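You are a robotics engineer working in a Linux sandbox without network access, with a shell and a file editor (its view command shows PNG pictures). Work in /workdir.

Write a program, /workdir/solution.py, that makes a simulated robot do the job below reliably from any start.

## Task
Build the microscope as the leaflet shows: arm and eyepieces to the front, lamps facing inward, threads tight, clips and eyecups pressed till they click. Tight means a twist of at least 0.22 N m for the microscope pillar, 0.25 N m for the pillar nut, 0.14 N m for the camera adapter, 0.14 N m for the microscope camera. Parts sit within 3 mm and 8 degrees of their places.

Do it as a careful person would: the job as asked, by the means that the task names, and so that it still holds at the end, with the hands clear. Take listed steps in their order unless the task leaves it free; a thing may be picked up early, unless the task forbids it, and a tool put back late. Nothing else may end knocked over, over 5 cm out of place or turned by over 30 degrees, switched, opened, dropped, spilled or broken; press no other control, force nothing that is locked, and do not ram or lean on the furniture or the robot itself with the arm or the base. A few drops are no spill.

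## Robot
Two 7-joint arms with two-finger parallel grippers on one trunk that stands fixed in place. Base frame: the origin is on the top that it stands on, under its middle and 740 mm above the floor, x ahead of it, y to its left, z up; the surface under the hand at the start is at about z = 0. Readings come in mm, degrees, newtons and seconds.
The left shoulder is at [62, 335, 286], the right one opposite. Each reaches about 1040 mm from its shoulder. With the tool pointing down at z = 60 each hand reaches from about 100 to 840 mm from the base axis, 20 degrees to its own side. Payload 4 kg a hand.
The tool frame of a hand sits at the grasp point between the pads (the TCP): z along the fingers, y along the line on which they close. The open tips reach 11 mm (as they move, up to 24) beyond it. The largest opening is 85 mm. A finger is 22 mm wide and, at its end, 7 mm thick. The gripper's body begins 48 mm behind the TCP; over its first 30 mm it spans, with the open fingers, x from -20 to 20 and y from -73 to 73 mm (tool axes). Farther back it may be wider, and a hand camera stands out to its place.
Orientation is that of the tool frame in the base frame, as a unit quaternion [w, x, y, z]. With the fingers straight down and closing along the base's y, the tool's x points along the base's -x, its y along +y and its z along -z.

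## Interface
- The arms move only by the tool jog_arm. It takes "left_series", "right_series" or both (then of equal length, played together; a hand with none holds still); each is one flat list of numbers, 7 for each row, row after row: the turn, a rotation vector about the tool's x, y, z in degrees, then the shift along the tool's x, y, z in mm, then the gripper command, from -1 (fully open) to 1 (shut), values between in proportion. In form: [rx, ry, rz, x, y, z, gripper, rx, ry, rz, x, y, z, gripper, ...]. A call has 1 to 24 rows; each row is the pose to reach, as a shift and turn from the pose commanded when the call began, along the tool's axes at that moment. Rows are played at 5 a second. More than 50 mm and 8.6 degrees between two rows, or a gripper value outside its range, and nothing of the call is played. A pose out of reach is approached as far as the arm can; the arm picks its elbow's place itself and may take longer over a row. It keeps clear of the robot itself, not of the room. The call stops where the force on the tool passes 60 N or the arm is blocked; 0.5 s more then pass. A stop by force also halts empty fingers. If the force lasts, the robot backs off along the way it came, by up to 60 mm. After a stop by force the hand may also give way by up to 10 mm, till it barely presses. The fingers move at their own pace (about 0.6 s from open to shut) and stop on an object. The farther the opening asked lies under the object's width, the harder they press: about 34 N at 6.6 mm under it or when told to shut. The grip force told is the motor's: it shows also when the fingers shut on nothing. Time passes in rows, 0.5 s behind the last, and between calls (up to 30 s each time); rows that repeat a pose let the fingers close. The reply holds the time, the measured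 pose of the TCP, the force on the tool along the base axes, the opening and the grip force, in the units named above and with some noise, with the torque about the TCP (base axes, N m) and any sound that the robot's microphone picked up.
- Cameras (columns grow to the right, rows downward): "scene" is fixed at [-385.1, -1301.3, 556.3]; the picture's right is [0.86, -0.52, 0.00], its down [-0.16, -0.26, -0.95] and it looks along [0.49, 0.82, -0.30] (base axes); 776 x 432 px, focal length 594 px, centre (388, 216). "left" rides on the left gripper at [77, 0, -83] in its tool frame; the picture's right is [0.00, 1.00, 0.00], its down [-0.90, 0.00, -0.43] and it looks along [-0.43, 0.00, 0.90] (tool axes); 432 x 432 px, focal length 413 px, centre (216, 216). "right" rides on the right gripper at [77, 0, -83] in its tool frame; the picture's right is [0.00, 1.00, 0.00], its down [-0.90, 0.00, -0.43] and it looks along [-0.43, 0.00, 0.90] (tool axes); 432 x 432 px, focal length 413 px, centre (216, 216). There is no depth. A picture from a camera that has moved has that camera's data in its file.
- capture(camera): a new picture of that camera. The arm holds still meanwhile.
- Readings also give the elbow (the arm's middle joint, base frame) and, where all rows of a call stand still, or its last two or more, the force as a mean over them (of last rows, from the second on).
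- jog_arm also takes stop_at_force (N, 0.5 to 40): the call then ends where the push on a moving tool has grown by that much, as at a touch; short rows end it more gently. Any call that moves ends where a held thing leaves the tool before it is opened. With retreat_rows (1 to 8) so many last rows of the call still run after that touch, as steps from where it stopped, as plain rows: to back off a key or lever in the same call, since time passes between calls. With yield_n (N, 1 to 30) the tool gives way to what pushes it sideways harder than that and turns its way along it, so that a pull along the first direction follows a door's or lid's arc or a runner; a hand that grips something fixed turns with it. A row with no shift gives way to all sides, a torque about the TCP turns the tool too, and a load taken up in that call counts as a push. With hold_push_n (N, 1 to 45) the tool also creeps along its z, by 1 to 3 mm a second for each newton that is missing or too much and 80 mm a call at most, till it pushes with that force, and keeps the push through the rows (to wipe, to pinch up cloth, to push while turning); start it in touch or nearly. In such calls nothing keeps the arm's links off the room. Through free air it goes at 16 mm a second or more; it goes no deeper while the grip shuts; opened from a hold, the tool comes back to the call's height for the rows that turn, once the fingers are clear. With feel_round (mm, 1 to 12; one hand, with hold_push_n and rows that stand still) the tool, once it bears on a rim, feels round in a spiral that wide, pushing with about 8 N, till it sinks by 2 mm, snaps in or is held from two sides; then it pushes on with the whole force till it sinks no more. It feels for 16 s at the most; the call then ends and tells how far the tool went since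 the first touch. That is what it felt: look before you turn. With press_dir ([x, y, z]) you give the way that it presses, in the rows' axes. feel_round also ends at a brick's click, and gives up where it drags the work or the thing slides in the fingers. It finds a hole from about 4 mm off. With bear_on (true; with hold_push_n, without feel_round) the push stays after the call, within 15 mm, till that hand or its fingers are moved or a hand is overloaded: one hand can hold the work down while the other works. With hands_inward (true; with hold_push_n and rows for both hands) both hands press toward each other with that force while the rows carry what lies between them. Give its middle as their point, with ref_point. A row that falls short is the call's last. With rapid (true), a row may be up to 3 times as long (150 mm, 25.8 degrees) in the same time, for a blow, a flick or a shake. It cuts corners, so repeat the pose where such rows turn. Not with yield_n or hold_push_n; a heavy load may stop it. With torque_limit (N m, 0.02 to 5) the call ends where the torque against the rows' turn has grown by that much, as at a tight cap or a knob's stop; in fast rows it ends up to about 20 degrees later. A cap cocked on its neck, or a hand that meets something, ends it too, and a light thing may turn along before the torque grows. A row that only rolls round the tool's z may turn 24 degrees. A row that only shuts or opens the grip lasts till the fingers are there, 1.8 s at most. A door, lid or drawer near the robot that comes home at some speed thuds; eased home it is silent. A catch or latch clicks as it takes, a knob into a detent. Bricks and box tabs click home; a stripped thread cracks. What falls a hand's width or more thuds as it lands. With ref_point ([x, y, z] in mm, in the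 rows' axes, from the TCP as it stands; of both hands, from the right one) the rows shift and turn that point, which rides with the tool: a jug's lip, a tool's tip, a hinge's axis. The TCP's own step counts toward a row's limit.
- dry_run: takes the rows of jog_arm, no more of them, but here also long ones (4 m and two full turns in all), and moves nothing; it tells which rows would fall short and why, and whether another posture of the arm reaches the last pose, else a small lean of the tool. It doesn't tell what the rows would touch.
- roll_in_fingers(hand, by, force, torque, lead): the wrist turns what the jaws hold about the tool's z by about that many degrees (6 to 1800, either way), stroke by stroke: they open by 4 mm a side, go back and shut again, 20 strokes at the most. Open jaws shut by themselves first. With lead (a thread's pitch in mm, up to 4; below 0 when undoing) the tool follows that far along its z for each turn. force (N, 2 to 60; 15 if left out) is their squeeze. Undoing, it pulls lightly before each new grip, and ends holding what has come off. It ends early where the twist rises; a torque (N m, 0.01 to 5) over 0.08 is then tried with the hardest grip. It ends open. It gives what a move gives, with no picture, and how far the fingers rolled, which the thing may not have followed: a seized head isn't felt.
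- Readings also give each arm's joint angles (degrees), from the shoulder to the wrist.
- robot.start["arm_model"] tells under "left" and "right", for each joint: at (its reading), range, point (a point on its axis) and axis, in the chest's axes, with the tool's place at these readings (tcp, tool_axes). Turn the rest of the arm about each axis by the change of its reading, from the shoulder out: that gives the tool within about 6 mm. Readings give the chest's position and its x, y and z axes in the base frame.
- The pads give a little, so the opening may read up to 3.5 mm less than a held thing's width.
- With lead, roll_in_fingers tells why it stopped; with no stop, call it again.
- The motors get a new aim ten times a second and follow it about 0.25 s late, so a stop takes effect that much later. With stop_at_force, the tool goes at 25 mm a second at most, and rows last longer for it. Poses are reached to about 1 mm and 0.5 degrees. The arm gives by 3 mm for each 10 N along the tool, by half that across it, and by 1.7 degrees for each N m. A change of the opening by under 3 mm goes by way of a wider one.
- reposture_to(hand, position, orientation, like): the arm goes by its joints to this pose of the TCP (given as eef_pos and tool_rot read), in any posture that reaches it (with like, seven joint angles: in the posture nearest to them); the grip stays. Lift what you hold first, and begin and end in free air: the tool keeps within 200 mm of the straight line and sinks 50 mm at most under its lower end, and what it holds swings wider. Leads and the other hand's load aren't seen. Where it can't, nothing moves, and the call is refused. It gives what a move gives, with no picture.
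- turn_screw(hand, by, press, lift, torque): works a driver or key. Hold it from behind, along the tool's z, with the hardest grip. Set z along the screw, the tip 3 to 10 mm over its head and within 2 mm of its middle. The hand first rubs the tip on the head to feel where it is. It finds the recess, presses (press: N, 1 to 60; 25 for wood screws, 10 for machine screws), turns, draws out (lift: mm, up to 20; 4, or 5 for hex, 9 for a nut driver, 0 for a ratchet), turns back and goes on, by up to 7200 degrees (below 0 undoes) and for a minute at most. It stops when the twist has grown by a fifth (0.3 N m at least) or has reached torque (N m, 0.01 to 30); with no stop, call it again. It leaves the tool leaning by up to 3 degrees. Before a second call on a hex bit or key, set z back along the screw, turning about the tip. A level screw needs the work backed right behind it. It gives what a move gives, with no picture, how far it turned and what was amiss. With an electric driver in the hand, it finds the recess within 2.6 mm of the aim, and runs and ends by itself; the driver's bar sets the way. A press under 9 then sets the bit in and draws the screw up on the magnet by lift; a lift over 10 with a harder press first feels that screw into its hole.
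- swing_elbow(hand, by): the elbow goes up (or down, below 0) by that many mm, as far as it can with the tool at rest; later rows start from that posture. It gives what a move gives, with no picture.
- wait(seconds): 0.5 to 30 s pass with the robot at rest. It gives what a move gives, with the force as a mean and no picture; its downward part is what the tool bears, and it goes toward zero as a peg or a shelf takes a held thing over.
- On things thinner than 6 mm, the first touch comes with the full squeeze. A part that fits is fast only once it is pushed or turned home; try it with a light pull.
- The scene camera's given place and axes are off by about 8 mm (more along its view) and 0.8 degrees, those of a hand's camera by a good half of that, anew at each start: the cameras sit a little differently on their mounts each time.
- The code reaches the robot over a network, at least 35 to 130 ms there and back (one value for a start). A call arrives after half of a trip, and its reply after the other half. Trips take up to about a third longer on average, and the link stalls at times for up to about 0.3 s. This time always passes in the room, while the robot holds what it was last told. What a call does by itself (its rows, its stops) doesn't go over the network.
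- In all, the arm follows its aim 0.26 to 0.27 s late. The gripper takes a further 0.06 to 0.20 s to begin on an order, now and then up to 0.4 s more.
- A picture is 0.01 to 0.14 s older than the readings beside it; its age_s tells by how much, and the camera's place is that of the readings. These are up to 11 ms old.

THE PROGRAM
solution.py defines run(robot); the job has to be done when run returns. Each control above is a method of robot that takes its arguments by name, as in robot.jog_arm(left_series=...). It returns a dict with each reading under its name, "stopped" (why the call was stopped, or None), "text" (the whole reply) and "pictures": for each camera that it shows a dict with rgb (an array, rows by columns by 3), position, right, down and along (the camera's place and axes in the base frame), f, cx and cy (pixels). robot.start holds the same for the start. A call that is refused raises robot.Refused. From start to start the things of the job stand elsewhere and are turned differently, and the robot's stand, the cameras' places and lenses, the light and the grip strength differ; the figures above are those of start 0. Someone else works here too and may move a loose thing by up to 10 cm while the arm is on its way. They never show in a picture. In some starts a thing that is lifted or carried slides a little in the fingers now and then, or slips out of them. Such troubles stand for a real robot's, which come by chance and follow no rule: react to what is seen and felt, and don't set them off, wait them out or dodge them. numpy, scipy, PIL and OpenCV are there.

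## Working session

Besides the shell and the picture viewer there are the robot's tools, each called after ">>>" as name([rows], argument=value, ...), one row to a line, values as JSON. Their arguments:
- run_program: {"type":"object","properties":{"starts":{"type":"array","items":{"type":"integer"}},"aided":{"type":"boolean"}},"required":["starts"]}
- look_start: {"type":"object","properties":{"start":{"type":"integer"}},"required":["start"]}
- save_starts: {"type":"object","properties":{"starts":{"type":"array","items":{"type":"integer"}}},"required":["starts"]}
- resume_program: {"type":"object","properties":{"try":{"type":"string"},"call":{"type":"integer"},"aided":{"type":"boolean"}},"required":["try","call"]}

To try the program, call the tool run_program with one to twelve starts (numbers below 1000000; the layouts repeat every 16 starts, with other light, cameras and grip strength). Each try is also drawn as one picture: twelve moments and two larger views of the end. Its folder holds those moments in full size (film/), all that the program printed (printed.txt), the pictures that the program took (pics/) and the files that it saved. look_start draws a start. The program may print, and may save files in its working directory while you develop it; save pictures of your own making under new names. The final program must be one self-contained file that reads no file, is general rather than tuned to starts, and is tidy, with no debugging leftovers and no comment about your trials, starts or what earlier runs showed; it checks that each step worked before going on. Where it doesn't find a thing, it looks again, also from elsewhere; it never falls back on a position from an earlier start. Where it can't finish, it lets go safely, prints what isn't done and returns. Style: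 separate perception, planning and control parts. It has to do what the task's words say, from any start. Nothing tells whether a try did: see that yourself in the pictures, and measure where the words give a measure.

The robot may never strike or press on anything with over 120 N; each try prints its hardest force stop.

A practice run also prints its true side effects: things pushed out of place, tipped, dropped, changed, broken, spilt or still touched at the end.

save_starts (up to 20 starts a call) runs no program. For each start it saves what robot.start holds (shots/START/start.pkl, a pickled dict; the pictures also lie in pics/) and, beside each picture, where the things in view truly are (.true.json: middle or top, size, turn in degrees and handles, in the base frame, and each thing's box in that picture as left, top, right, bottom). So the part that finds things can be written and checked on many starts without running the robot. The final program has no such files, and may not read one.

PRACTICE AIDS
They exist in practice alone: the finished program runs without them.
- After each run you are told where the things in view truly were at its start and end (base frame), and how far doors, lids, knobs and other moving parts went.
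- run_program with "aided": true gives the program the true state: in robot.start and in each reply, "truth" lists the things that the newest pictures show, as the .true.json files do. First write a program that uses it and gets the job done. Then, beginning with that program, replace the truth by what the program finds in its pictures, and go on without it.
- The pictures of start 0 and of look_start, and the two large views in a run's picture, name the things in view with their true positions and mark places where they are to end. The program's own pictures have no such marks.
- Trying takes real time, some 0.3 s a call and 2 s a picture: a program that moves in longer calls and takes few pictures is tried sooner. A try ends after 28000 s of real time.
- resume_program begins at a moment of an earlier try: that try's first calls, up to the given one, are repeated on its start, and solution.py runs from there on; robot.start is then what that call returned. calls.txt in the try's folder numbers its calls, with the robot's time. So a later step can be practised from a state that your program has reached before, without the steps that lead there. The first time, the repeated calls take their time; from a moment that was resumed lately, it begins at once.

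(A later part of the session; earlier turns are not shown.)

```bash
cd /workdir; cat src/00_head.py src/10_geometry.py src/20_models.py
```

```text
"""Builds the stereo microscope of the leaflet with a two-armed robot.

The file has five parts: geometry, the models of the parts and of the hand,
perception, planning and control.  The job that ties them together comes last.
Lengths are in mm and angles in degrees; a pose is a 4 x 4 matrix.
"""
import itertools
from collections import Counter
from dataclasses import dataclass
from functools import cached_property, lru_cache, partial

import cv2
import numpy as np
from scipy.spatial import ConvexHull, cKDTree
from scipy.spatial.transform import Rotation


# ======================================================================
# Geometry
# ======================================================================

UP = np.array([0.0, 0.0, 1.0])


def shift(x=0.0, y=0.0, z=0.0):
    pose = np.eye(4)
    pose[:3, 3] = x, y, z
    return pose


def turn(axis, degrees):
    """The pose turned about the axis 'x', 'y' or 'z'."""
    i = 'xyz'.index(axis)
    j, k = (i + 1) % 3, (i + 2) % 3
    c, s = np.cos(np.radians(degrees)), np.sin(np.radians(degrees))
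    pose = np.eye(4)
    pose[j, j], pose[j, k], pose[k, j], pose[k, k] = c, -s, s, c
    return pose


def make_pose(rotation, position):
    pose = np.eye(4)
    pose[:3, :3], pose[:3, 3] = rotation, position
    return pose


def inverse(pose):
    return make_pose(pose[:3, :3].T, -pose[:3, :3].T @ pose[:3, 3])


def apply(pose, points):
    return np.asarray(points, float) @ pose[:3, :3].T + pose[:3, 3]


def from_twist(twist):
    """The pose for a shift (3 numbers) and a rotation vector (3 more)."""
    return make_pose(Rotation.from_rotvec(twist[3:6], degrees=True).as_matrix(), twist[:3])


def to_twist(pose):
    return np.r_[pose[:3, 3], Rotation.from_matrix(pose[:3, :3]).as_rotvec(degrees=True)]


def gap(a, b):
    """The distance and the angle between two poses."""
    twist = to_twist(inverse(a) @ b)
    return np.linalg.norm(twist[:3]), np.linalg.norm(twist[3:])


def between(a, b, share):
    return a @ from_twist(to_twist(inverse(a) @ b) * share)


def unit(vector):
    return vector / np.maximum(np.linalg.norm(vector, axis=-1, keepdims=True), 1e-9)


def heading(vector):
    return np.degrees(np.arctan2(vector[1], vector[0]))


def level_pose(pose, z=0.0):
    """The pose set upright at a height, with its heading kept."""
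    return shift(*pose[:2, 3], z) @ turn('z', heading(pose[:3, 0]))


def angle_between(a, b):
    return np.degrees(np.arccos(np.clip(unit(a) @ unit(b), -1, 1)))


def wrap(degrees):
    return (degrees + 180) % 360 - 180


def lathe(profile, pose=np.eye(4), sides=36):
    """A round solid.  The profile lists (radius, z) points, from below over the
    outside to the top; a third entry gives the material from that point on."""
    angles = np.linspace(0, 2 * np.pi, sides, endpoint=False)
    rings = [np.c_[r * np.cos(angles), r * np.sin(angles), np.full(sides, z)] for r, z, *_ in profile]
    return apply(pose, rings), materials_along(profile)


def slab(length, width, corner, profile, pose=np.eye(4)):
    """A solid with the outline of a rounded rectangle.  The profile lists
    (inset, z) points as for lathe; an inset of None stands for the middle."""
    steps = 5 if corner > 2 else 1
    angles = np.radians([90 * (side + k / steps) for side in range(4) for k in range(steps + 1)])
    signs = np.repeat([[1, 1], [-1, 1], [-1, -1], [1, -1]], steps + 1, axis=0)
    rings = []
    for inset, z, *_ in profile:
        ring = np.zeros((len(angles), 2))
        if inset is not None:
            radius = max(corner - inset, 0.2)
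            ring = signs * ([length / 2 - inset - radius, width / 2 - inset - radius])
            ring = ring + radius * np.c_[np.cos(angles), np.sin(angles)]
        rings.append(np.c_[ring, np.full(len(ring), z)])
    return apply(pose, rings), materials_along(profile)


def block(xs, ys, zs, material, corner=0.2, bevel=0.0):
    """A box between the given bounds."""
    profile = [(None, zs[0], material), (0, zs[0]), (0, zs[1]), (None, zs[1])]
    if bevel:
        profile[1:3] = [(bevel, zs[0]), (0, zs[0] + bevel), (0, zs[1] - bevel), (bevel, zs[1])]
    return slab(xs[1] - xs[0], ys[1] - ys[0], corner, profile, shift(np.mean(xs), np.mean(ys)))


def rod(start, end, radius, material):
    """A cylinder between two points."""
    start, end = np.array(start, float), np.array(end, float)
    length = np.linalg.norm(end - start)
    rotation = Rotation.align_vectors([end - start], [UP])[0].as_matrix()
    profile = [(0, 0, material), (radius, 0), (radius, length), (0, length)]
    return lathe(profile, make_pose(rotation, start), 16)


def materials_along(profile):
    materials = []
    for point in profile[:-1]:
        materials.append(point[2] if len(point) > 2 else materials[-1])
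    return materials


class Mesh:
    """The flat faces of some solids, with points along their edges."""

    def __init__(self, solids):
        quads, materials, ends, sides = [], [], [], []
        count = 0
        for rings, ring_materials in solids:
            bands, n = len(rings) - 1, rings.shape[1]
            following = np.roll(rings, -1, axis=1)
            quads.append(np.stack([rings[:-1], following[:-1], following[1:], rings[1:]], 2).reshape(-1, 4, 3))
            materials.append(np.repeat(ring_materials, n))
            face = count + np.arange(bands * n).reshape(bands, n)
            closed = np.allclose(rings[0], rings[-1])
            below, above = (np.roll(face, 1, 0), face) if closed else (face[:-1], face[1:])
            rim = slice(0, -1) if closed else slice(1, -1)
            ends += [np.stack([rings[rim], following[rim]], 2).reshape(-1, 2, 3),
                     np.stack([rings[:-1], rings[1:]], 2).reshape(-1, 2, 3)]
            sides += [np.c_[below.ravel(), above.ravel()], np.c_[np.roll(face, 1, 1).ravel(), face.ravel()]]
            count += bands * n
        self.quads, self.materials = np.vstack(quads), np.concatenate(materials)
        cross = np.cross(self.quads[:, 2] - self.quads[:, 0], self.quads[:, 3] - self.quads[:, 1])
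        self.normals, self.areas = unit(cross), np.linalg.norm(cross, axis=1) / 2
        self.centres = self.quads.mean(1)
        self.edge_ends, self.edge_faces = np.vstack(ends), np.vstack(sides)
        corners = self.quads.reshape(-1, 3)
        self.low, self.high = corners.min(0), corners.max(0)
        self.middle = (self.low + self.high) / 2
        self.radius = np.linalg.norm(corners - self.middle, axis=1).max()

    @cached_property
    def edge_samples(self):
        """Points on the edges that can show: point, direction, length, both faces, whether it is a crease."""
        first, second = self.edge_faces.T
        bend = (self.normals[first] * self.normals[second]).sum(1)
        painted = self.materials[first] != self.materials[second]
        along = self.edge_ends[:, 1] - self.edge_ends[:, 0]
        length = np.linalg.norm(along, axis=1)
        counts = np.where(((bend < 0.9999) | painted) & (length > 0.5), np.ceil(length / 2.5), 0).astype(int)
        edge = np.repeat(np.arange(len(counts)), counts)
        share = (np.arange(len(edge)) - (np.cumsum(counts) - counts)[edge] + 0.5) / counts[edge]
        points = self.edge_ends[edge, 0] + along[edge] * share[:, None]
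        crease = (bend < 0.5) | painted
        return points, unit(along[edge]), length[edge] / counts[edge], self.edge_faces[edge], crease[edge]

    def scatter(self, count, weights=1.0):
        """Points spread evenly over the faces, and the face of each."""
        total = np.cumsum(self.areas * weights)
        index = np.arange(count)
        face = np.searchsorted(total, (index + 0.5) / count * total[-1])
        u, v = (index * 0.7548777 % 1)[:, None], (index * 0.5698403 % 1)[:, None]
        a, b, c, d = self.quads[face].transpose(1, 0, 2)
        near, far = np.linalg.norm(b - a, axis=1)[:, None], np.linalg.norm(c - d, axis=1)[:, None]
        v = v * (near + far) / (near + np.sqrt(near ** 2 + v * (far ** 2 - near ** 2)) + 1e-9)
        return (a + (b - a) * u) * (1 - v) + (d + (c - d) * u) * v, face

    @cached_property
    def cloud(self):
        """Points some 4 mm apart that stand for the solid in collision tests."""
        points = np.vstack([self.scatter(int(self.areas.sum() / 8))[0], self.edge_samples[0]])
        return points[np.unique(np.floor(points / 4).astype(int), axis=0, return_index=True)[1]]

    @cached_property
    def skin(self):
        """A tree of points on the faces, and the normal at each."""
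        points, faces = self.scatter(int(self.areas.sum() / 6))
        return cKDTree(points), self.normals[faces]

    def depths(self, points):
        """How deep some points are under the nearest faces."""
        tree, normals = self.skin
        distances, index = tree.query(points, 3)
        depths = ((tree.data[index] - points[:, None]) * normals[index]).sum(2)
        return np.where(depths > 0.7 * distances, depths, 0).min(1)

    @cached_property
    def mass_centre(self):
        triangles = np.vstack([self.quads[:, :3], self.quads[:, [0, 2, 3]]]) - self.middle
        volumes = np.linalg.det(triangles)
        return self.middle + volumes @ triangles.sum(1) / 4 / volumes.sum()

    def toppled(self, down):
        """The pose in which it comes to rest on the plane z = 0, if set down with that direction downward."""
        planes = ConvexHull(self.quads.reshape(-1, 3) - self.mass_centre).equations
        for _ in range(8):
            plane = planes[np.argmax(planes[:, :3] @ down / -planes[:, 3])]
            down = plane[:3]
        rotation = Rotation.align_vectors([-UP], [down])[0].as_matrix()
        return make_pose(rotation, -plane[3] * UP - rotation @ self.mass_centre)


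# ======================================================================
# Models of the parts and of the hand
# ======================================================================

DARK, WHITE, CHROME, BLUE, RED, BRASS, GREY, WOOD = range(8)
TINTS = np.array([[45, 45, 48], [205, 203, 200], [160, 160, 160], [25, 70, 170],
                  [185, 25, 22], [170, 130, 30], [80, 82, 90], [150, 108, 68]], float)


def tube_mesh(inner, outer, height, material):
    return Mesh([lathe([(inner, 0, material), (outer, 0), (outer, height), (inner, height), (inner, 0)])])


def lamp_sockets():
    profile = [(None, 20, DARK), (0, 20), (0, 42), (4.9, 42), (4.9, 22), (None, 22)]
    return [slab(23, 23, 1.5, profile, shift(-20, 72 * side)) for side in (-1, 1)]


def base_mesh():
    solids = [slab(210, 180, 16, [(None, 0, WHITE), (2.6, 0), (0, 2.6), (0, 15), (1.5, 18.5), (5, 20), (None, 20)]),
              lathe([(4.7, 20, CHROME), (4.7, 33.8), (4, 34.5), (0, 34.5)], shift(75), 20),
              lathe([(34.7, 20, WHITE), (34.7, 22.6), (29.5, 22.6, GREY), (29.5, 20.5), (0, 20.5)], shift(-20), 48)]
    boss = [(7, 20, CHROME), (7, 27.7), (2.9, 27.7), (2.9, 20), (0, 20)]
    return Mesh([*solids, *lamp_sockets(), *(lathe(boss, shift(26, 22 * side), 20) for side in (-1, 1))])


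def clip_mesh():
    return Mesh([lathe([(0, 0, CHROME), (2.4, 0), (2.4, 7.3), (6, 7.3), (6, 18), (5, 19), (0, 19)], sides=20),
                 block((-42, -4), (-3.8, 3.8), (8.5, 9.3), CHROME)])


def lamp_mesh():
    neck = [(0, 0, 44.5), (0, 0, 65.7), (5, 0, 77), (16.5, 0, 79)]
    shade = [(0, 0, DARK), (9, 0), (9, 15), (5, 21), (0, 21)]
    return Mesh([block((-6, 6), (-6, 6), (0, 22), DARK), block((-8, 8), (-8, 8), (22, 44.5), DARK, 1.2),
                 *(rod(a, b, 3.9, CHROME) for a, b in zip(neck, neck[1:])),
                 lathe(shade, shift(30, 0, 65.4) @ turn('y', -43), 24)])


def arm_mesh():
    knob = [(0, 26.3, DARK), (17, 26.3), (17, 43.8), (14, 46.8), (0, 46.8)]
    return Mesh([block((-28, 28), (-25, 25), (0, 60), WHITE, 6),
                 lathe([(11.5, 60.05, WHITE), (11.49, 60.1, GREY), (0, 60.1)]),
                 lathe([(0, -0.1, GREY), (11.49, -0.1, WHITE), (11.5, -0.05)]),
                 block((-40, -28), (-15, 15), (15.5, 55.5), DARK),
                 block((-66, -28), (-19.6, 19.6), (0, 15.3), WHITE),
                 lathe([(26.5, 0, WHITE), (35, 0), (35, 15.4), (26.5, 15.4), (26.5, 0)], shift(-95), 48),
                 *(lathe(knob, shift(-11, 0, 35.5) @ turn('x', angle)) for angle in (-90, 90))])


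def tube_mouth(side):
    """The mouth of one of the head's two eyepiece tubes."""
    return shift(-49, 31 * side, 69.7) @ turn('y', -45)


def head_mesh():
    tube = [(15.5, -50, WHITE), (15.5, -24, DARK), (15.5, 0), (12.1, 0), (12.1, -24), (0, -24)]
    return Mesh([lathe([(0, 0, DARK), (20, 0), (20, 11)]),
                 block((-28, 28), (-47, 47), (11, 51), WHITE, 6, 4),
                 lathe([(16, 51, DARK), (16, 65), (10.8, 65), (10.8, 51.5, GREY), (0, 51.5)], shift(9)),
                 *(lathe(tube, tube_mouth(side)) for side in (-1, 1))])


MESHES = {
    'base': base_mesh(),
    'disc': Mesh([lathe([(0, 0, DARK), (29, 0), (29, 8), (0, 8)], sides=48)]),
    'clip': clip_mesh(),
    'lamp': lamp_mesh(),
    'pillar': Mesh([lathe([(0, 0, CHROME), (20.3, 0), (20.3, 12), (18, 16), (11, 16), (11, 199), (5, 199),
                           (5, 210.3), (4.3, 211), (0, 211)])]),
    'sleeve': tube_mesh(11.5, 17, 104, GREY),
    'arm': arm_mesh(),
    'collar': tube_mesh(12, 19, 20, BLUE),
    'nut': Mesh([lathe([(0, 12, DARK), (5, 12), (5, 0), (19.7, 0), (19.7, 15.6), (15.3, 20, GREY), (0, 20)])]),
    'zoom': Mesh([lathe([(0, 0, DARK), (22.7, 0), (22.7, 18.5, WHITE), (26, 18.5), (26, 48), (29, 48), (29, 56, DARK),
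                         (29.5, 56), (29.5, 76), (29, 76, WHITE), (29, 100), (21, 100), (21, 90), (0, 90)], sides=48)]),
    'head': head_mesh(),
    'relay': Mesh([lathe([(0, 0, BRASS), (10, 0), (10, 26), (7.3, 26, GREY), (0, 26)])]),
    'adapter': Mesh([lathe([(0, 9, DARK), (16.5, 9), (16.5, 0, CHROME), (20, 0), (20, 19), (17, 23), (17, 38),
                            (11.7, 38, DARK), (11.7, 44), (9, 44), (9, 41), (0, 41)])]),
    'camera': Mesh([lathe([(12.3, 8, DARK), (12.3, 0), (16.7, 0), (16.7, 8)]),
                    slab(48, 48, 5, [(None, 8, RED), (0, 8), (0, 44.2), (0.8, 45), (4, 45, GREY), (None, 45)])]),
    'eyepiece': Mesh([lathe([(0, 0, CHROME), (11.2, 0), (11.2, 24.5, DARK), (15, 24.5), (15, 46.6), (12.7, 46.6),
                             (12.7, 52), (9.2, 52, GREY), (0, 52)])]),
    'eyecup': Mesh([lathe([(13, 0, DARK), (16.8, 0), (16.8, 9), (18.5, 17), (17.4, 17), (10.2, 7), (10.2, 5.6),
                           (13, 5.6), (13, 0)])]),
}

# The base's rounded rim shows no sharp edges, so its exact place is taken from its sockets.
LANDMARKS = MESHES | {'base': Mesh(lamp_sockets())}

# Things that stay where they are.  A rack's frame lies under the first thing that it holds.
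SOCKETS, POSTS = (0, 70), ((20, -68), (20, -110))
SOCKET_SOLID = (26, 26, 1, [(0, 3, WOOD), (0, 24), (6.3, 24), (6.3, 3), (None, 3)])
SOCKET = Mesh([slab(*SOCKET_SOLID)])
LAMP_RACK = Mesh([block((-20, 64), (-22.5, 92.5), (0, 3), WOOD, 3), *(slab(*SOCKET_SOLID, shift(y=y)) for y in SOCKETS)])
DISC_RACK = Mesh([block((-32, 32), (-123, 33), (0, 3), WOOD, 3), lathe([(20, 3, WOOD), (20, 12), (0, 12)]),
                  *(lathe([(7.5, 3, WOOD), (7.5, 13.6), (2.8, 13.6), (2.8, 6), (0, 6)], shift(*post), 16) for post in POSTS)])
PEDESTAL = Mesh([lathe([(47, 0, WHITE), (47, 290), (35, 330), (0, 340)], sides=20)])
MAST = Mesh([lathe([(38, 0, GREY), (38, 90), (0, 90)], sides=16), rod((0, 0, 60), (-260, 0, 620), 24, GREY)])


def fingertip_reach(width):
    """How far the fingertips stand out beyond the TCP."""
    return np.interp(width, [0, 15, 42, 65, 85], [23.9, 24.3, 22.3, 17.9, 10.9])


def finger_boxes(width):
    """The bounds (x, y, z) of the links of both fingers in the tool frame."""
    tip, inner = fingertip_reach(width), width / 2
    links = [(11, inner, inner + 7, tip - 38, tip), (7.5, inner + 7, inner + 14, tip - 45, tip - 7),
             (14, inner, inner + 32, tip - 58, tip - 38), (20, inner / 2, 50 + 0.28 * width, -50, tip - 50)]
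    return [((-half, half), sorted((side * near, side * far)), (back, front))
            for half, near, far, back, front in links for side in (-1, 1)]


def hand_boxes(width):
    """The fingers, the gripper's body and the cameras on it."""
    spread = 62 + 0.14 * width
    return np.array(finger_boxes(width) + [
        ((-20, 20), (-spread, spread), (-95, -46)), ((-57, 97), (-23, 23), (-140, -76)),
        ((-38, 38), (-42, 42), (-140, -88)), ((-45, 90), (-46, 46), (-190, -140))])


@dataclass(frozen=True)
class Grip:
    """Where the fingers take a part: across a width, between a floor and a top, in the part's axes or in
    axes turned from them.  Beyond the shoulder's radius their corners may dip under the floor.
    Where the part lies on its side, there is some room under the middle of the grip."""
    width: float
    floor: float
    top: float
    azimuths: tuple = tuple(range(0, 360, 15))
    centre: float = 0.0
    shoulder: float = 22.0
    turned: tuple = ('x', 0)
    room: float = 0.0


SQUARE, LENGTHWISE, CROSSWISE = (0, 90, 180, 270), (90, 270), (0, 180)
FLIPPED = ('x', 180)

# The first grip is the one to fit a part with; the others serve where it has fallen over or is hemmed in.
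GRIPS = {
    'disc': (Grip(58, 3.4, 8), Grip(58, 1.4, 8), Grip(58, -6.6, 0, turned=FLIPPED)),
    'clip': (Grip(12, 10.3, 18, shoulder=4.2), Grip(12, -17.5, -7.3, CROSSWISE, shoulder=6, turned=FLIPPED),
             Grip(12, -4, 6, CROSSWISE, 13, turned=('y', -90))),
    'lamp': (Grip(16, 24.5, 44.5, SQUARE, shoulder=12), Grip(16, 33, 44.5, SQUARE, shoulder=12),
             Grip(11.5, -21, 0, SQUARE, shoulder=9, turned=FLIPPED, room=2),
             Grip(29.4, 50, 64, LENGTHWISE, -42, turned=('y', 47), room=-6.7)),
    'pillar': (Grip(22, 165, 199), Grip(22, 80, 199), Grip(22, 50, 199, room=3)),
    'sleeve': (Grip(34, 72, 104), Grip(34, 45, 104), Grip(34, 25, 104)),
    'arm': (Grip(68, 37, 55, LENGTHWISE, -6), Grip(50, 30, 60, CROSSWISE, 16), Grip(68, 18, 55, LENGTHWISE, -6),
            Grip(50, -30, 0, CROSSWISE, 16, turned=FLIPPED), Grip(39.2, -15, 0, CROSSWISE, -44, turned=FLIPPED),
            Grip(60, -12, 28, LENGTHWISE, -30, turned=('y', 90))),
    'collar': (Grip(38, 3, 20),),
    'nut': (Grip(39.5, 3, 15.6), Grip(39.5, -15.6, 0, turned=FLIPPED)),
    'zoom': (Grip(58, 77, 100), Grip(58, 52, 100), Grip(52, 25, 47, shoulder=30), Grip(52, -47, -18.5, turned=FLIPPED)),
    'head': (Grip(32, 52.7, 65, centre=9), Grip(56, 18, 47, LENGTHWISE), Grip(56, -44, -15, LENGTHWISE, turned=FLIPPED),
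             Grip(40, -10, 0, turned=FLIPPED), Grip(65, -16, 7, LENGTHWISE, 32.5, turned=('y', -90)),
             Grip(65, -2, 20, LENGTHWISE, -32.5, turned=('y', 90))),
    'relay': (Grip(20, 15.5, 26), Grip(20, 3, 26), Grip(20, -23, 0, turned=FLIPPED)),
    'adapter': (Grip(34, 24.5, 38), Grip(40, 2, 19), Grip(40, -19, 0, turned=FLIPPED)),
    'camera': (Grip(48, 20, 44, SQUARE), Grip(48, 10, 44, SQUARE), Grip(48, -40, -8, SQUARE, turned=FLIPPED)),
    'eyepiece': (Grip(30, 27, 46.6), Grip(22.4, -23, 0, turned=FLIPPED)),
    'eyecup': (Grip(35, 2.5, 17), Grip(35, -14.5, 0, turned=FLIPPED)),
}
PILLAR_FOOT = Grip(40.6, 2, 12)

# The sides on which a part lies steadily enough to be put down for a while.
BOTTOM, BACK, FLANKS = (0, 0, -1), (1, 0, 0), ((0, 1, 0), (0, -1, 0))
STEADY_SIDES = {kind: (BOTTOM, BACK) for kind in MESHES} | {
    'lamp': FLANKS, 'clip': (BOTTOM, *FLANKS), 'head': (BOTTOM, BACK, *FLANKS), 'arm': (BOTTOM, BACK, *FLANKS)}

WEIGHTS = {kind: 0.5 for kind in MESHES} | {'pillar': 4.1, 'arm': 3.7, 'zoom': 3.7, 'head': 3.4, 'camera': 1.2}

# The turn about its own axis after which a part looks the same; 0 for round parts.
SYMMETRY = {kind: 0 for kind in MESHES} | {'base': 360, 'clip': 360, 'lamp': 360, 'arm': 360, 'head': 360, 'camera': 90}


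@dataclass(frozen=True)
class Thread:
    """A part rests this high on the start of its thread.  It needs a twist (N m), and is given the wanted
    one if the fingers can.  They push it (N) while it runs, and at the last."""
    start: float
    pitch: float
    needed: float
    wanted: float
    push: float = 4.0
    last_push: float = 0.0


@dataclass(frozen=True)
class Step:
    """A step of the leaflet: a part goes in by a depth, to its seat on a part built before.
    It has a lead if the first stretch of that way is a loose fit."""
    name: str
    kind: str
    onto: str
    seat: np.ndarray
    depth: float
    lead: float = 0.0
    click: bool = False
    thread: Thread = None

    @property
    def mouth(self):
        """The height over its seat at which the part enters the close fit."""
        return self.depth - self.lead

    @property
    def rest(self):
        """The height over its seat at which the part first bears."""
        return self.thread.start if self.thread else 0.0


STEPS = [
    Step('stage disc', 'disc', 'base', shift(-20, 0, 20.5), 2.2),
    *(Step(f'{name} clip', 'clip', 'base', shift(26, 22 * side, 20.4), 7.3, click=True)
      for name, side in (('first', 1), ('second', -1))),
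    *(Step(f'{name} lamp', 'lamp', 'base', shift(-20, 72 * side, 20) @ turn('z', -90 * side), 22)
      for name, side in (('first', 1), ('second', -1))),
    Step('pillar', 'pillar', 'base', shift(75, 0, 20), 14.5, thread=Thread(6.4, 1.5, 0.22, 0.34)),
    Step('riser sleeve', 'sleeve', 'pillar', shift(z=16), 195, lead=12),
    Step('focus arm', 'arm', 'pillar', shift(z=120), 91, lead=12),
    Step('collar', 'collar', 'pillar', shift(z=180), 31, lead=12),
    Step('pillar nut', 'nut', 'pillar', shift(z=200), 11, thread=Thread(9, 1.5, 0.25, 0.36)),
    Step('zoom body', 'zoom', 'focus arm', shift(-95, 0, 15.4 - 48), 48, lead=18.5),
    Step('viewing head', 'head', 'zoom body', shift(z=89), 11),
    Step('relay lens', 'relay', 'viewing head', shift(9, 0, 51.5), 13.5),
    Step('camera adapter', 'adapter', 'viewing head', shift(9, 0, 57), 8, thread=Thread(3, 1.0, 0.14, 0.19, 9, 14)),
    Step('camera', 'camera', 'camera adapter', shift(z=38), 6, thread=Thread(2, 1.0, 0.14, 0.19, 9, 14)),
    *(Step(f'{name} eyepiece', 'eyepiece', 'viewing head', tube_mouth(side) @ shift(z=-24.5), 24.5)
      for name, side in (('first', 1), ('second', -1))),
    *(Step(f'{name} eyecup', 'eyecup', f'{name} eyepiece', shift(z=46.6), 5.4, click=True)
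      for name in ('first', 'second')),
]
STEP_OF = {step.name: step for step in STEPS}
```

```bash
cd /workdir; cat src/30_vision.py src/34_calibration.py
```

```text
# ======================================================================
# Perception
# ======================================================================

@dataclass(eq=False)
class Body:
    """A mesh at a pose."""
    mesh: Mesh
    pose: np.ndarray

    @property
    def middle(self):
        return apply(self.pose, self.mesh.middle)

    @property
    def cloud(self):
        return apply(self.pose, self.mesh.cloud)


class View:
    """A picture, the pose of its camera (x right, y down, z along) and the robot's own parts in sight."""

    def __init__(self, picture, camera, mount_error=np.eye(4), own_parts=()):
        axes = np.c_[picture['right'], picture['down'], picture['along']]
        self.told = make_pose(Rotation.from_matrix(axes).as_matrix(), picture['position'])
        self.pose = self.told @ mount_error
        self.camera, self.rgb = camera, picture['rgb']
        self.focal = picture['f']
        self.centre = np.array([picture['cx'], picture['cy']]) - 0.5
        self.size = np.array(self.rgb.shape[1::-1])
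        self.own_parts = list(own_parts)
        self.rendered = (None,)

    @property
    def eye(self):
        return self.pose[:3, 3]

    def project(self, points):
        """The pixels of some points, and their depths."""
        local = (points - self.eye) @ self.pose[:3, :3]
        depth = local[..., 2]
        return self.centre + self.focal * local[..., :2] / np.maximum(depth, 1)[..., None], depth

    def rays(self, pixels):
        flat = (np.asarray(pixels) - self.centre) / self.focal
        return flat @ self.pose[:3, :2].T + self.pose[:3, 2]

    def on_plane(self, pixels, z=0.0):
        rays = self.rays(pixels)
        return self.eye + rays * (z - self.eye[2]) / np.minimum(rays[..., 2:], -0.05)

    def inside(self, pixels, margin=2):
        return ((pixels > margin) & (pixels < self.size - 1 - margin)).all(-1)

    def hidden(self, points, bodies, slack=1.0):
        """Which points lie behind one of the bodies."""
        pixels, depths = self.project(points)
        result = np.zeros(len(points), bool)
        if not len(points):
            return result
        for body in bodies:
            eye = apply(inverse(body.pose), self.eye)
            mesh = body.mesh
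            facing = ((eye - mesh.centres) * mesh.normals).sum(1) > 0
            corners, corner_depths = self.project(apply(body.pose, mesh.quads[facing]))
            low, high = corners.min(1), corners.max(1)
            near = np.flatnonzero((corner_depths.min(1) > 5) & (low < pixels.max(0)).all(1)
                                  & (high > pixels.min(0)).all(1))
            u, v = pixels[:, :1], pixels[:, 1:]
            point, face = np.nonzero((u > low[near, 0]) & (u < high[near, 0]) & (v > low[near, 1]) & (v < high[near, 1]))
            face = near[face]
            side = np.roll(corners[face], -1, 1) - corners[face]
            offset = pixels[point, None] - corners[face]
            within = (side[..., 0] * offset[..., 1] - side[..., 1] * offset[..., 0] <= 1e-9).all(1)
            local = apply(inverse(body.pose), points[point])
            normals = mesh.normals[facing][face]
            behind = ((mesh.centres[facing][face] - local) * normals).sum(1)
            slant = (unit(eye - local) * normals).sum(1)
            result[point[within & (behind > slack * slant + 0.02)]] = True
        return result

    @property
    @lru_cache(maxsize=6)
    def smooth(self):
        return blur(self.rgb, 0.6)

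    def background(self, bodies):
        """For each pixel, how much it looks like the desk or like the body that should show there,
        and the height of that surface."""
        key = b''.join(body.pose.tobytes() for body in bodies)
        if self.rendered[0] != key:
            image = np.zeros((*self.rgb.shape[:2], 2), np.float32)
            image[..., 0] = WOOD
            faces = [face for body in [*bodies, *self.own_parts] for face in self.faces_of(body)]
            for _, corners, material, height in sorted(faces, key=lambda face: -face[0]):
                cv2.fillConvexPoly(image, corners, (material, height))
            expected = np.take_along_axis(self.likeness, image[..., :1].astype(int), 2)[..., 0]
            heights = cv2.dilate(image[..., 1], np.ones((5, 5))).astype(np.int16)
            self.rendered = key, np.maximum(expected, self.likeness[..., WOOD]), heights
        return self.rendered[1:]

    def faces_of(self, body):
        """The depth, the corners, the material and the height of each face that is turned to the camera."""
        mesh = body.mesh
        facing = ((apply(inverse(body.pose), self.eye) - mesh.centres) * mesh.normals).sum(1) > 0
        quads = apply(body.pose, mesh.quads[facing])
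        corners, depths = self.project(quads)
        shown = (depths.min(1) > 5) & (corners.max(1) > 0).all(1) & (corners.min(1) < self.size).all(1)
        heights = quads[shown, :, 2].max(1) + (1000 if body in self.own_parts else 0)
        return zip(depths[shown].mean(1), np.rint(corners[shown]).astype(np.int32),
                   mesh.materials[facing][shown].tolist(), heights.tolist())

    def hues(self):
        """The brightness, warmth and greenness of each pixel, measured against the desk's wood."""
        red, green, blue = np.log(self.smooth + 8).transpose(2, 0, 1)
        level, warmth, greenness = (red + green + blue) / 3, red - blue, green - (red + blue) / 2
        wooden = (warmth > 0.33) & (warmth < 0.9) & (np.abs(greenness - 0.04) < 0.08)
        weight = wooden + np.float32(1e-4)
        usual = [np.median(plane[wooden]) if wooden.sum() > 500 else default
                 for plane, default in ((warmth, 0.6), (greenness, 0.04))]
        return level - blur(level * weight, 50) / blur(weight, 50), warmth - usual[0], greenness - usual[1]

    @cached_property
    def likeness(self):
        """How much each pixel looks like each material, from 0 to 255."""
        level, warmth, greenness = self.hues()
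        glow = warmth + 0.15 * np.minimum(level, 0)
        neutral = band(glow, -9, -0.27, 0.1) * band(warmth, -1.1, 9, 0.12) * band(greenness, -0.16, 0.08, 0.05)
        planes = {DARK: neutral * band(level, -9, 0.05, 0.2), WHITE: neutral * band(level, -0.15, 9, 0.2),
                  CHROME: neutral * band(level, -0.7, 9, 0.3), GREY: neutral * band(level, -9, 0.35, 0.2),
                  BLUE: band(warmth, -9, -1.3, 0.2), RED: band(greenness, -9, -0.35, 0.1) * band(warmth, 0.3, 9, 0.2),
                  BRASS: band(warmth, -0.15, 9, 0.15) * band(greenness, 0.08, 9, 0.04),
                  WOOD: band(glow, -0.22, 0.6, 0.1) * band(greenness, -0.11, 0.08, 0.04)}
        return np.dstack([(255 * planes[material]).astype(np.uint8) for material in sorted(planes)])


def blur(image, sigma):
    return cv2.GaussianBlur(image.astype(np.float32), (0, 0), sigma)


def band(values, low, high, softness):
    """1 well between the bounds, 0 well outside."""
    return np.clip(0.5 + np.minimum(values - low, high - values) / (2 * softness), 0, 1)


def sample(image, pixels):
    pixels = pixels.astype(np.float32)
    return cv2.remap(image, pixels[..., 0], pixels[..., 1], cv2.INTER_LINEAR, borderMode=cv2.BORDER_REPLICATE)


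class Outline:
    """The edges that a body shows in a view, and the edges of the picture across each of them."""

    STEP = 0.5

    def __init__(self, body, view, others=(), reach=6.0, most=500):
        mesh = body.mesh
        points, directions, lengths, faces, crease = mesh.edge_samples
        eye = apply(inverse(body.pose), view.eye)
        facing = (((eye - mesh.centres) * mesh.normals).sum(1) > 0)[faces]
        rim = facing[:, 0] != facing[:, 1]
        index = np.flatnonzero(rim | (crease & facing.all(1)))
        pixels, depths = view.project(apply(body.pose, points[index]))
        self.total = lengths[index].sum()
        index = index[view.inside(pixels, 4) & (depths > 20)]
        index = index[np.unique(np.linspace(0, len(index) - 1, min(len(index), 2 * most)).astype(int))]
        index = index[~view.hidden(apply(body.pose, points[index]), [body])]
        self.unblocked = ~view.hidden(apply(body.pose, points[index]), list(others) + view.own_parts, 0.3)
        self.index = index = index[self.unblocked]
        self.view = view
        self.points = apply(body.pose, points[index])
        self.pixels, self.depths = view.project(self.points)
        tangent = view.project(apply(body.pose, points[index] + 0.1 * directions[index]))[0] - self.pixels
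        size = np.linalg.norm(tangent, axis=1) * 10 * lengths[index]
        self.tangents = tangent = unit(tangent)
        inner = np.where(facing[index, 0], faces[index, 0], faces[index, 1])
        outer = faces[index].sum(1) - inner
        inward = mesh.centres[inner] - points[index]
        inward = inward - directions[index] * (inward * directions[index]).sum(1, keepdims=True)
        inward = view.project(apply(body.pose, points[index] + 0.1 * unit(inward)))[0] - self.pixels
        normals = tangent[:, ::-1] * [1, -1]
        self.normals = normals * np.where((normals * inward).sum(1) > 0, -1, 1)[:, None]
        self.rim = rim[index]
        self.inner, self.outer = mesh.materials[inner], np.where(self.rim, WOOD, mesh.materials[outer])
        plain = ~self.rim & (self.inner == self.outer)
        mirror = (self.inner == CHROME) & (mesh.normals[inner] @ body.pose[2, :3] < 0.3)
        self.weights = np.minimum(size, 5) * np.where(plain | mirror, 0.35, 1.0)
        self.offsets = np.arange(-np.ceil(reach), np.ceil(reach) + 0.01, self.STEP)
        if len(index):
            self.find_edges(view.smooth)

    def find_edges(self, image):
        """Notes the strength and the exact place of each edge on the lines across the outline."""
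        span = np.r_[self.offsets[0] - 2 * self.STEP, self.offsets[0] - self.STEP, self.offsets,
                     self.offsets[-1] + self.STEP, self.offsets[-1] + 2 * self.STEP]
        line = self.pixels[:, None] + span[:, None] * self.normals[:, None]
        colours = sum(sample(image, line + k * self.tangents[:, None]) for k in (-1.2, 0, 1.2)) / 3
        slope = (colours[:, 2:] - colours[:, :-2]) / (2 * self.STEP)
        steep = np.linalg.norm(slope, axis=2)
        left, middle, right = steep[:, :-2], steep[:, 1:-1], steep[:, 2:]
        peak = (middle >= left) & (middle > right)
        self.places = self.offsets + self.STEP * peak * (left - right) / np.minimum(2 * (left + right - 2 * middle), -1e-6)
        expected = unit(TINTS[self.outer] - TINTS[self.inner])
        expected[(self.inner == CHROME) | (self.outer == CHROME)] = 0
        agreement = (slope[:, 1:-1] * expected[:, None]).sum(2) / (middle + 1e-6)
        self.strengths = peak * middle ** 2 / (middle ** 2 + 100) * np.where(agreement < -0.2, 0.2, 1.0)
        self.strengths *= (0.6 + 0.4 * middle / (middle.max(1, keepdims=True) + 1e-6))

    def jacobian(self, pivot):
        """How far each point moves across its edge for a twist about the pivot."""
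        axes = self.view.pose[:3, :3]
        flat = (self.pixels - self.view.centre) / self.view.focal
        pull = np.c_[self.normals, -(self.normals * flat).sum(1)] @ axes.T * (self.view.focal / self.depths)[:, None]
        return np.c_[pull @ pivot[:3, :3], np.radians(np.cross(self.points - pivot[:3, 3], pull)) @ pivot[:3, :3]]

    def nearest(self, expected, width):
        """The edge that best fits each expected offset, and how well."""
        fitness = self.strengths * np.exp(-0.5 * ((self.places - expected[:, None]) / width) ** 2)
        best = fitness.argmax(1)
        rows = np.arange(len(best))
        return self.places[rows, best], fitness[rows, best]

    def landscape(self, width):
        """How well an edge fits at each offset."""
        result = self.strengths.copy()
        for k in range(1, min(int(2.5 * width / self.STEP) + 1, result.shape[1])):
            fade = np.exp(-0.5 * (k * self.STEP / width) ** 2)
            result[:, k:] = np.maximum(result[:, k:], self.strengths[:, :-k] * fade)
            result[:, :-k] = np.maximum(result[:, :-k], self.strengths[:, k:] * fade)
        return result


@dataclass
class Fit:
    pose: np.ndarray
    support: float      # the share of the outline that lies on edges of the pictures
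    length: float       # the length of that outline in pixels


def fit_pose(body, views, spread, others=(), pivot=None, search=True):
    """Moves a body till its outline lies on the edges in the views.  The spread
    tells how far it may be off along and about the axes of the pivot."""
    pivot = shift(*apply(body.pose, body.mesh.middle * [1, 1, 0])) if pivot is None else pivot
    spread = np.maximum(np.array(spread, float), 1e-3)
    twist = np.zeros(6)
    pose, support, length = body.pose, 0.0, 0.0
    for stage in range(0 if search else 1, 3):
        reach = 4.0
        if stage == 0:
            arm = np.linalg.norm(apply(pose, body.mesh.middle) - pivot[:3, 3]) + body.mesh.radius
            scale = max(view.focal / np.linalg.norm(view.eye - apply(pose, body.mesh.middle)) for view in views)
            reach = np.clip(2.2 * scale * np.hypot(spread[:3].max(), np.radians(spread[3:].max()) * arm), 4, 45)
        outlines = [Outline(Body(body.mesh, pose), view, others, reach) for view in views]
        outlines = [outline for outline in outlines if len(outline.index)]
        if sum(len(outline.index) for outline in outlines) < 12:
            return Fit(body.pose, 0.0, 0.0)
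        jacobian = np.vstack([outline.jacobian(pivot) for outline in outlines])
        weights = np.concatenate([outline.weights for outline in outlines])
        step = search_twist(outlines, jacobian, weights, spread, reach) if stage == 0 else np.zeros(6)
        cuts = np.cumsum([len(outline.index) for outline in outlines])[:-1]
        for width in ((2.0, 1.5, 1.2), (1.5, 1.2, 1.0, 1.0), (1.0, 1.0, 1.0))[stage]:
            found = [outline.nearest(expected, width) for outline, expected in zip(outlines, np.split(jacobian @ step, cuts))]
            places, fitness = np.concatenate(found, axis=1)
            weighted = jacobian * (weights * fitness / 12)[:, None]
            step = np.linalg.solve(weighted.T @ jacobian + np.diag(spread ** -2), weighted.T @ places - twist / spread ** 2)
        twist = twist + step
        pose = pivot @ from_twist(twist) @ inverse(pivot) @ body.pose
        length = weights.sum()
        support = (weights * fitness).sum() / length
    return Fit(pose, support, length)


def search_twist(outlines, jacobian, weights, spread, reach):
    """Tries many twists, first widely and then round the best ones."""
    random = np.random.default_rng(0)
    keep = np.unique(np.linspace(0, len(weights) - 1, 300).astype(int))
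    best = np.zeros((1, 6))
    for share, width, count in ((1.1, max(reach / 10, 1.2), 2500), (0.25, max(reach / 20, 1.0), 60), (0.08, 1.0, 40)):
        landscape = np.vstack([outline.landscape(width) for outline in outlines])[keep]
        landscape = np.pad(landscape, ((0, 0), (1, 1)))
        tried = np.vstack([best, (best[:, None] + random.normal(size=(len(best), count, 6)) * spread * share).reshape(-1, 6)])
        cells = np.rint(tried @ jacobian[keep].T / Outline.STEP).astype(int) + landscape.shape[1] // 2
        scores = landscape[np.arange(len(keep)), np.clip(cells, 0, landscape.shape[1] - 1)] @ weights[keep]
        scores = scores / weights[keep].sum() - 0.005 * ((tried / spread) ** 2).sum(1)
        best = tried[np.argsort(-scores)[:20]]
    return best[0]


class Imprint:
    """The edges of a gripped part as the hand's camera shows them, to tell later whether it has moved."""

    def __init__(self, body, view, tool, contact, others):
        fit = fit_pose(body, [view], [0.7, 0.4, 0.7, 0.4, 0.8, 0.4], others, self.pivot(body, tool, contact), search=False)
        self.mesh, self.contact, self.support = body.mesh, contact, fit.support
        self.load, self.down = inverse(tool) @ fit.pose, -tool[2, :3]
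        self.outline = outline = Outline(Body(body.mesh, fit.pose), view, others, 5)
        self.points = apply(inverse(tool), outline.points)
        if len(self.points):
            self.places, self.fitness = outline.nearest(np.zeros(len(self.points)), 1.5)
            self.weights = outline.weights * self.fitness * np.linalg.norm(outline.jacobian(tool)[:, [0, 2]], axis=1)

    @staticmethod
    def pivot(body, tool, contact):
        return make_pose(tool[:3, :3], apply(body.pose, contact))

    def share(self, view, tool, others):
        """The share of the edges that a later view shows in the same places."""
        if not len(self.points):
            return 1.0
        self.outline.find_edges(view.smooth)
        kept = np.minimum(self.outline.nearest(self.places, 0.8)[1] / np.maximum(self.fitness, 0.01), 1)
        weights = self.weights * ~view.hidden(apply(tool, self.points), others)
        return (weights @ kept + 5) / (weights.sum() + 5)

    def after_slide(self, view, tool, others):
        """The imprint of the part after it may have sunk between the pads and swung about the line between them."""
        body, options = Body(self.mesh, tool @ self.load), []
        downs = [self.down, *[-tool[2, :3]] * int(angle_between(self.down, -tool[2, :3]) > 20)]
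        for down, (sink, swing) in itertools.product(downs, [(0, 0), *((6.5, swing) for swing in range(-45, 46, 15))]):
            pivot = self.pivot(body, tool, self.contact) @ turn('y', heading(down[[2, 0]]))
            start = Body(self.mesh, pivot @ turn('y', swing) @ shift(z=sink) @ inverse(pivot) @ body.pose)
            fit = fit_pose(start, [view], [1.2, 0.3, 2.5, 0.3, 5, 0.5] if sink else [0.5] * 6, others, pivot)
            options.append((fit.support * min(fit.length / 100, 1) - abs(swing) / 600, fit.pose))
        return Imprint(Body(self.mesh, max(options, key=lambda option: option[0])[1]), view, tool, self.contact, others)



class DeskPicture:
    """The grain of the bare desk in a view, and spots on it that are easy to find again."""

    HALF = 11

    def __init__(self, view):
        self.view = view
        scale = view.focal / np.linalg.norm(view.on_plane(view.centre) - view.eye)
        grey = np.log(view.rgb.sum(2, dtype=np.float32) + 10)
        self.grain = blur(grey, scale) - blur(grey, 4 * scale)
        wood = (blur(view.likeness[..., WOOD], 2 * scale) > 150).astype(np.uint8)
        wood[[0, -1]], wood[:, [0, -1]] = 0, 0
        self.bare = (cv2.distanceTransform(wood, cv2.DIST_L2, 3) > 1.4 * self.HALF * scale).astype(np.uint8)
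        spots = cv2.goodFeaturesToTrack(self.grain, 90, 0.002, 14 * scale, mask=self.bare, blockSize=int(7 * scale) | 1)
        self.spots = np.zeros((0, 2)) if spots is None else spots[:, 0].astype(float)

    def patches(self, places, half):
        """Squares of the desk, seen from straight above with a pixel for each mm."""
        steps = np.arange(-half, half + 1)
        square = np.stack([*np.meshgrid(steps, steps), np.zeros((len(steps),) * 2)], -1).reshape(-1, 3)
        return sample(self.grain, self.view.project(places[:, None] + square)[0]).reshape(-1, len(steps), len(steps))

    def matches(self, other, reach):
        """Pixels of this view and of another one that show the same spots."""
        places = self.view.on_plane(self.spots)
        pixels = other.view.project(places)[0]
        seen = other.view.inside(pixels)
        seen[seen] = other.bare[tuple(pixels[seen].astype(int).T[::-1])]
        chosen, pairs = np.flatnonzero(seen)[:25], []
        if len(chosen) < 3:
            return None
        for i, patch, area in zip(chosen, self.patches(places[chosen], self.HALF),
                                  other.patches(places[chosen], self.HALF + reach)):
            offset = correlation_peak(cv2.matchTemplate(area, patch, cv2.TM_CCOEFF_NORMED))
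            if offset is not None:
                pairs.append([self.spots[i], other.view.project(places[i] + [*offset, 0])[0]])
        return np.array(pairs) if len(pairs) >= 3 else None


def correlation_peak(scores):
    """How far the peak lies from the middle, or None if there is no clear one."""
    _, best, _, (u, v) = cv2.minMaxLoc(scores)
    if best < 0.72 or not (0 < u < len(scores) - 1 and 0 < v < len(scores) - 1):
        return None
    near = scores[v - 1:v + 2, u - 1:u + 2].astype(float)
    cross = (near[0, 0] + near[2, 2] - near[0, 2] - near[2, 0]) / 4
    bend = np.array([[near[1] @ [1, -2, 1], cross], [cross, near[:, 1] @ [1, -2, 1]]])
    if np.linalg.eigvalsh(bend)[1] > -0.015:
        return None
    slope = np.array([near[1, 2] - near[1, 0], near[2, 1] - near[0, 1]]) / 2
    return np.array([u, v]) - len(scores) // 2 - np.linalg.solve(bend, slope)


def calibrate(views, errors, reaches=(14, 4)):
    """Finds how the cameras sit on their mounts, so that overlapping views agree on the desk's grain.
    Each view may also be a little off on its own.  Corrects the views and returns the mounts' errors."""
    cameras = sorted(errors)
    first = 6 * len(cameras)
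    state = np.concatenate([*(to_twist(errors[camera]) for camera in cameras), np.zeros(2 * len(views))])
    prior = np.r_[np.tile([6, 6, 9, 0.6, 0.6, 0.6], len(cameras)), np.full(2 * len(views), 0.3)] ** -2.0
    columns = [np.r_[6 * cameras.index(view.camera) + np.arange(6), first + 2 * i + np.arange(2)]
               for i, view in enumerate(views)]

    def locate(i, pixels, values):
        views[i].pose = shift(*values[6:]) @ views[i].told @ from_twist(values[:6])
        return views[i].on_plane(pixels)[:, :2].ravel()

    def linearise(i, pixels):
        moved = [locate(i, pixels, state[columns[i]] + step) for step in np.eye(8) * 0.01]
        places = locate(i, pixels, state[columns[i]])
        jacobian = np.zeros((len(places), len(state)))
        jacobian[:, columns[i]] = (np.array(moved) - places).T / 0.01
        return np.c_[jacobian, places]

    desks = [DeskPicture(view) for view in views]
    for reach in reaches:
        pairs = [(i, j, desks[i].matches(desks[j], reach)) for i, j in itertools.combinations(range(len(views)), 2)]
        rows = [linearise(i, found[:, 0]) - linearise(j, found[:, 1]) for i, j, found in pairs if found is not None]
        if not rows:
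            break
        jacobian, misses = np.vstack(rows)[:, :-1], np.vstack(rows)[:, -1]
        step = np.zeros(len(state))
        for tolerance in np.geomspace(reach / 3, 0.25, 8):
            distances = np.linalg.norm((misses + jacobian @ step).reshape(-1, 2), axis=1).repeat(2)
            weighted = jacobian.T / (tolerance ** 2 + distances ** 2)
            step = -np.linalg.solve(weighted @ jacobian + np.diag(prior), weighted @ misses + prior * state)
        state += step
        for i, view in enumerate(views):
            locate(i, view.centre[None], state[columns[i]])
    return {camera: from_twist(state[6 * i:6 * i + 6]) for i, camera in enumerate(cameras)}
```

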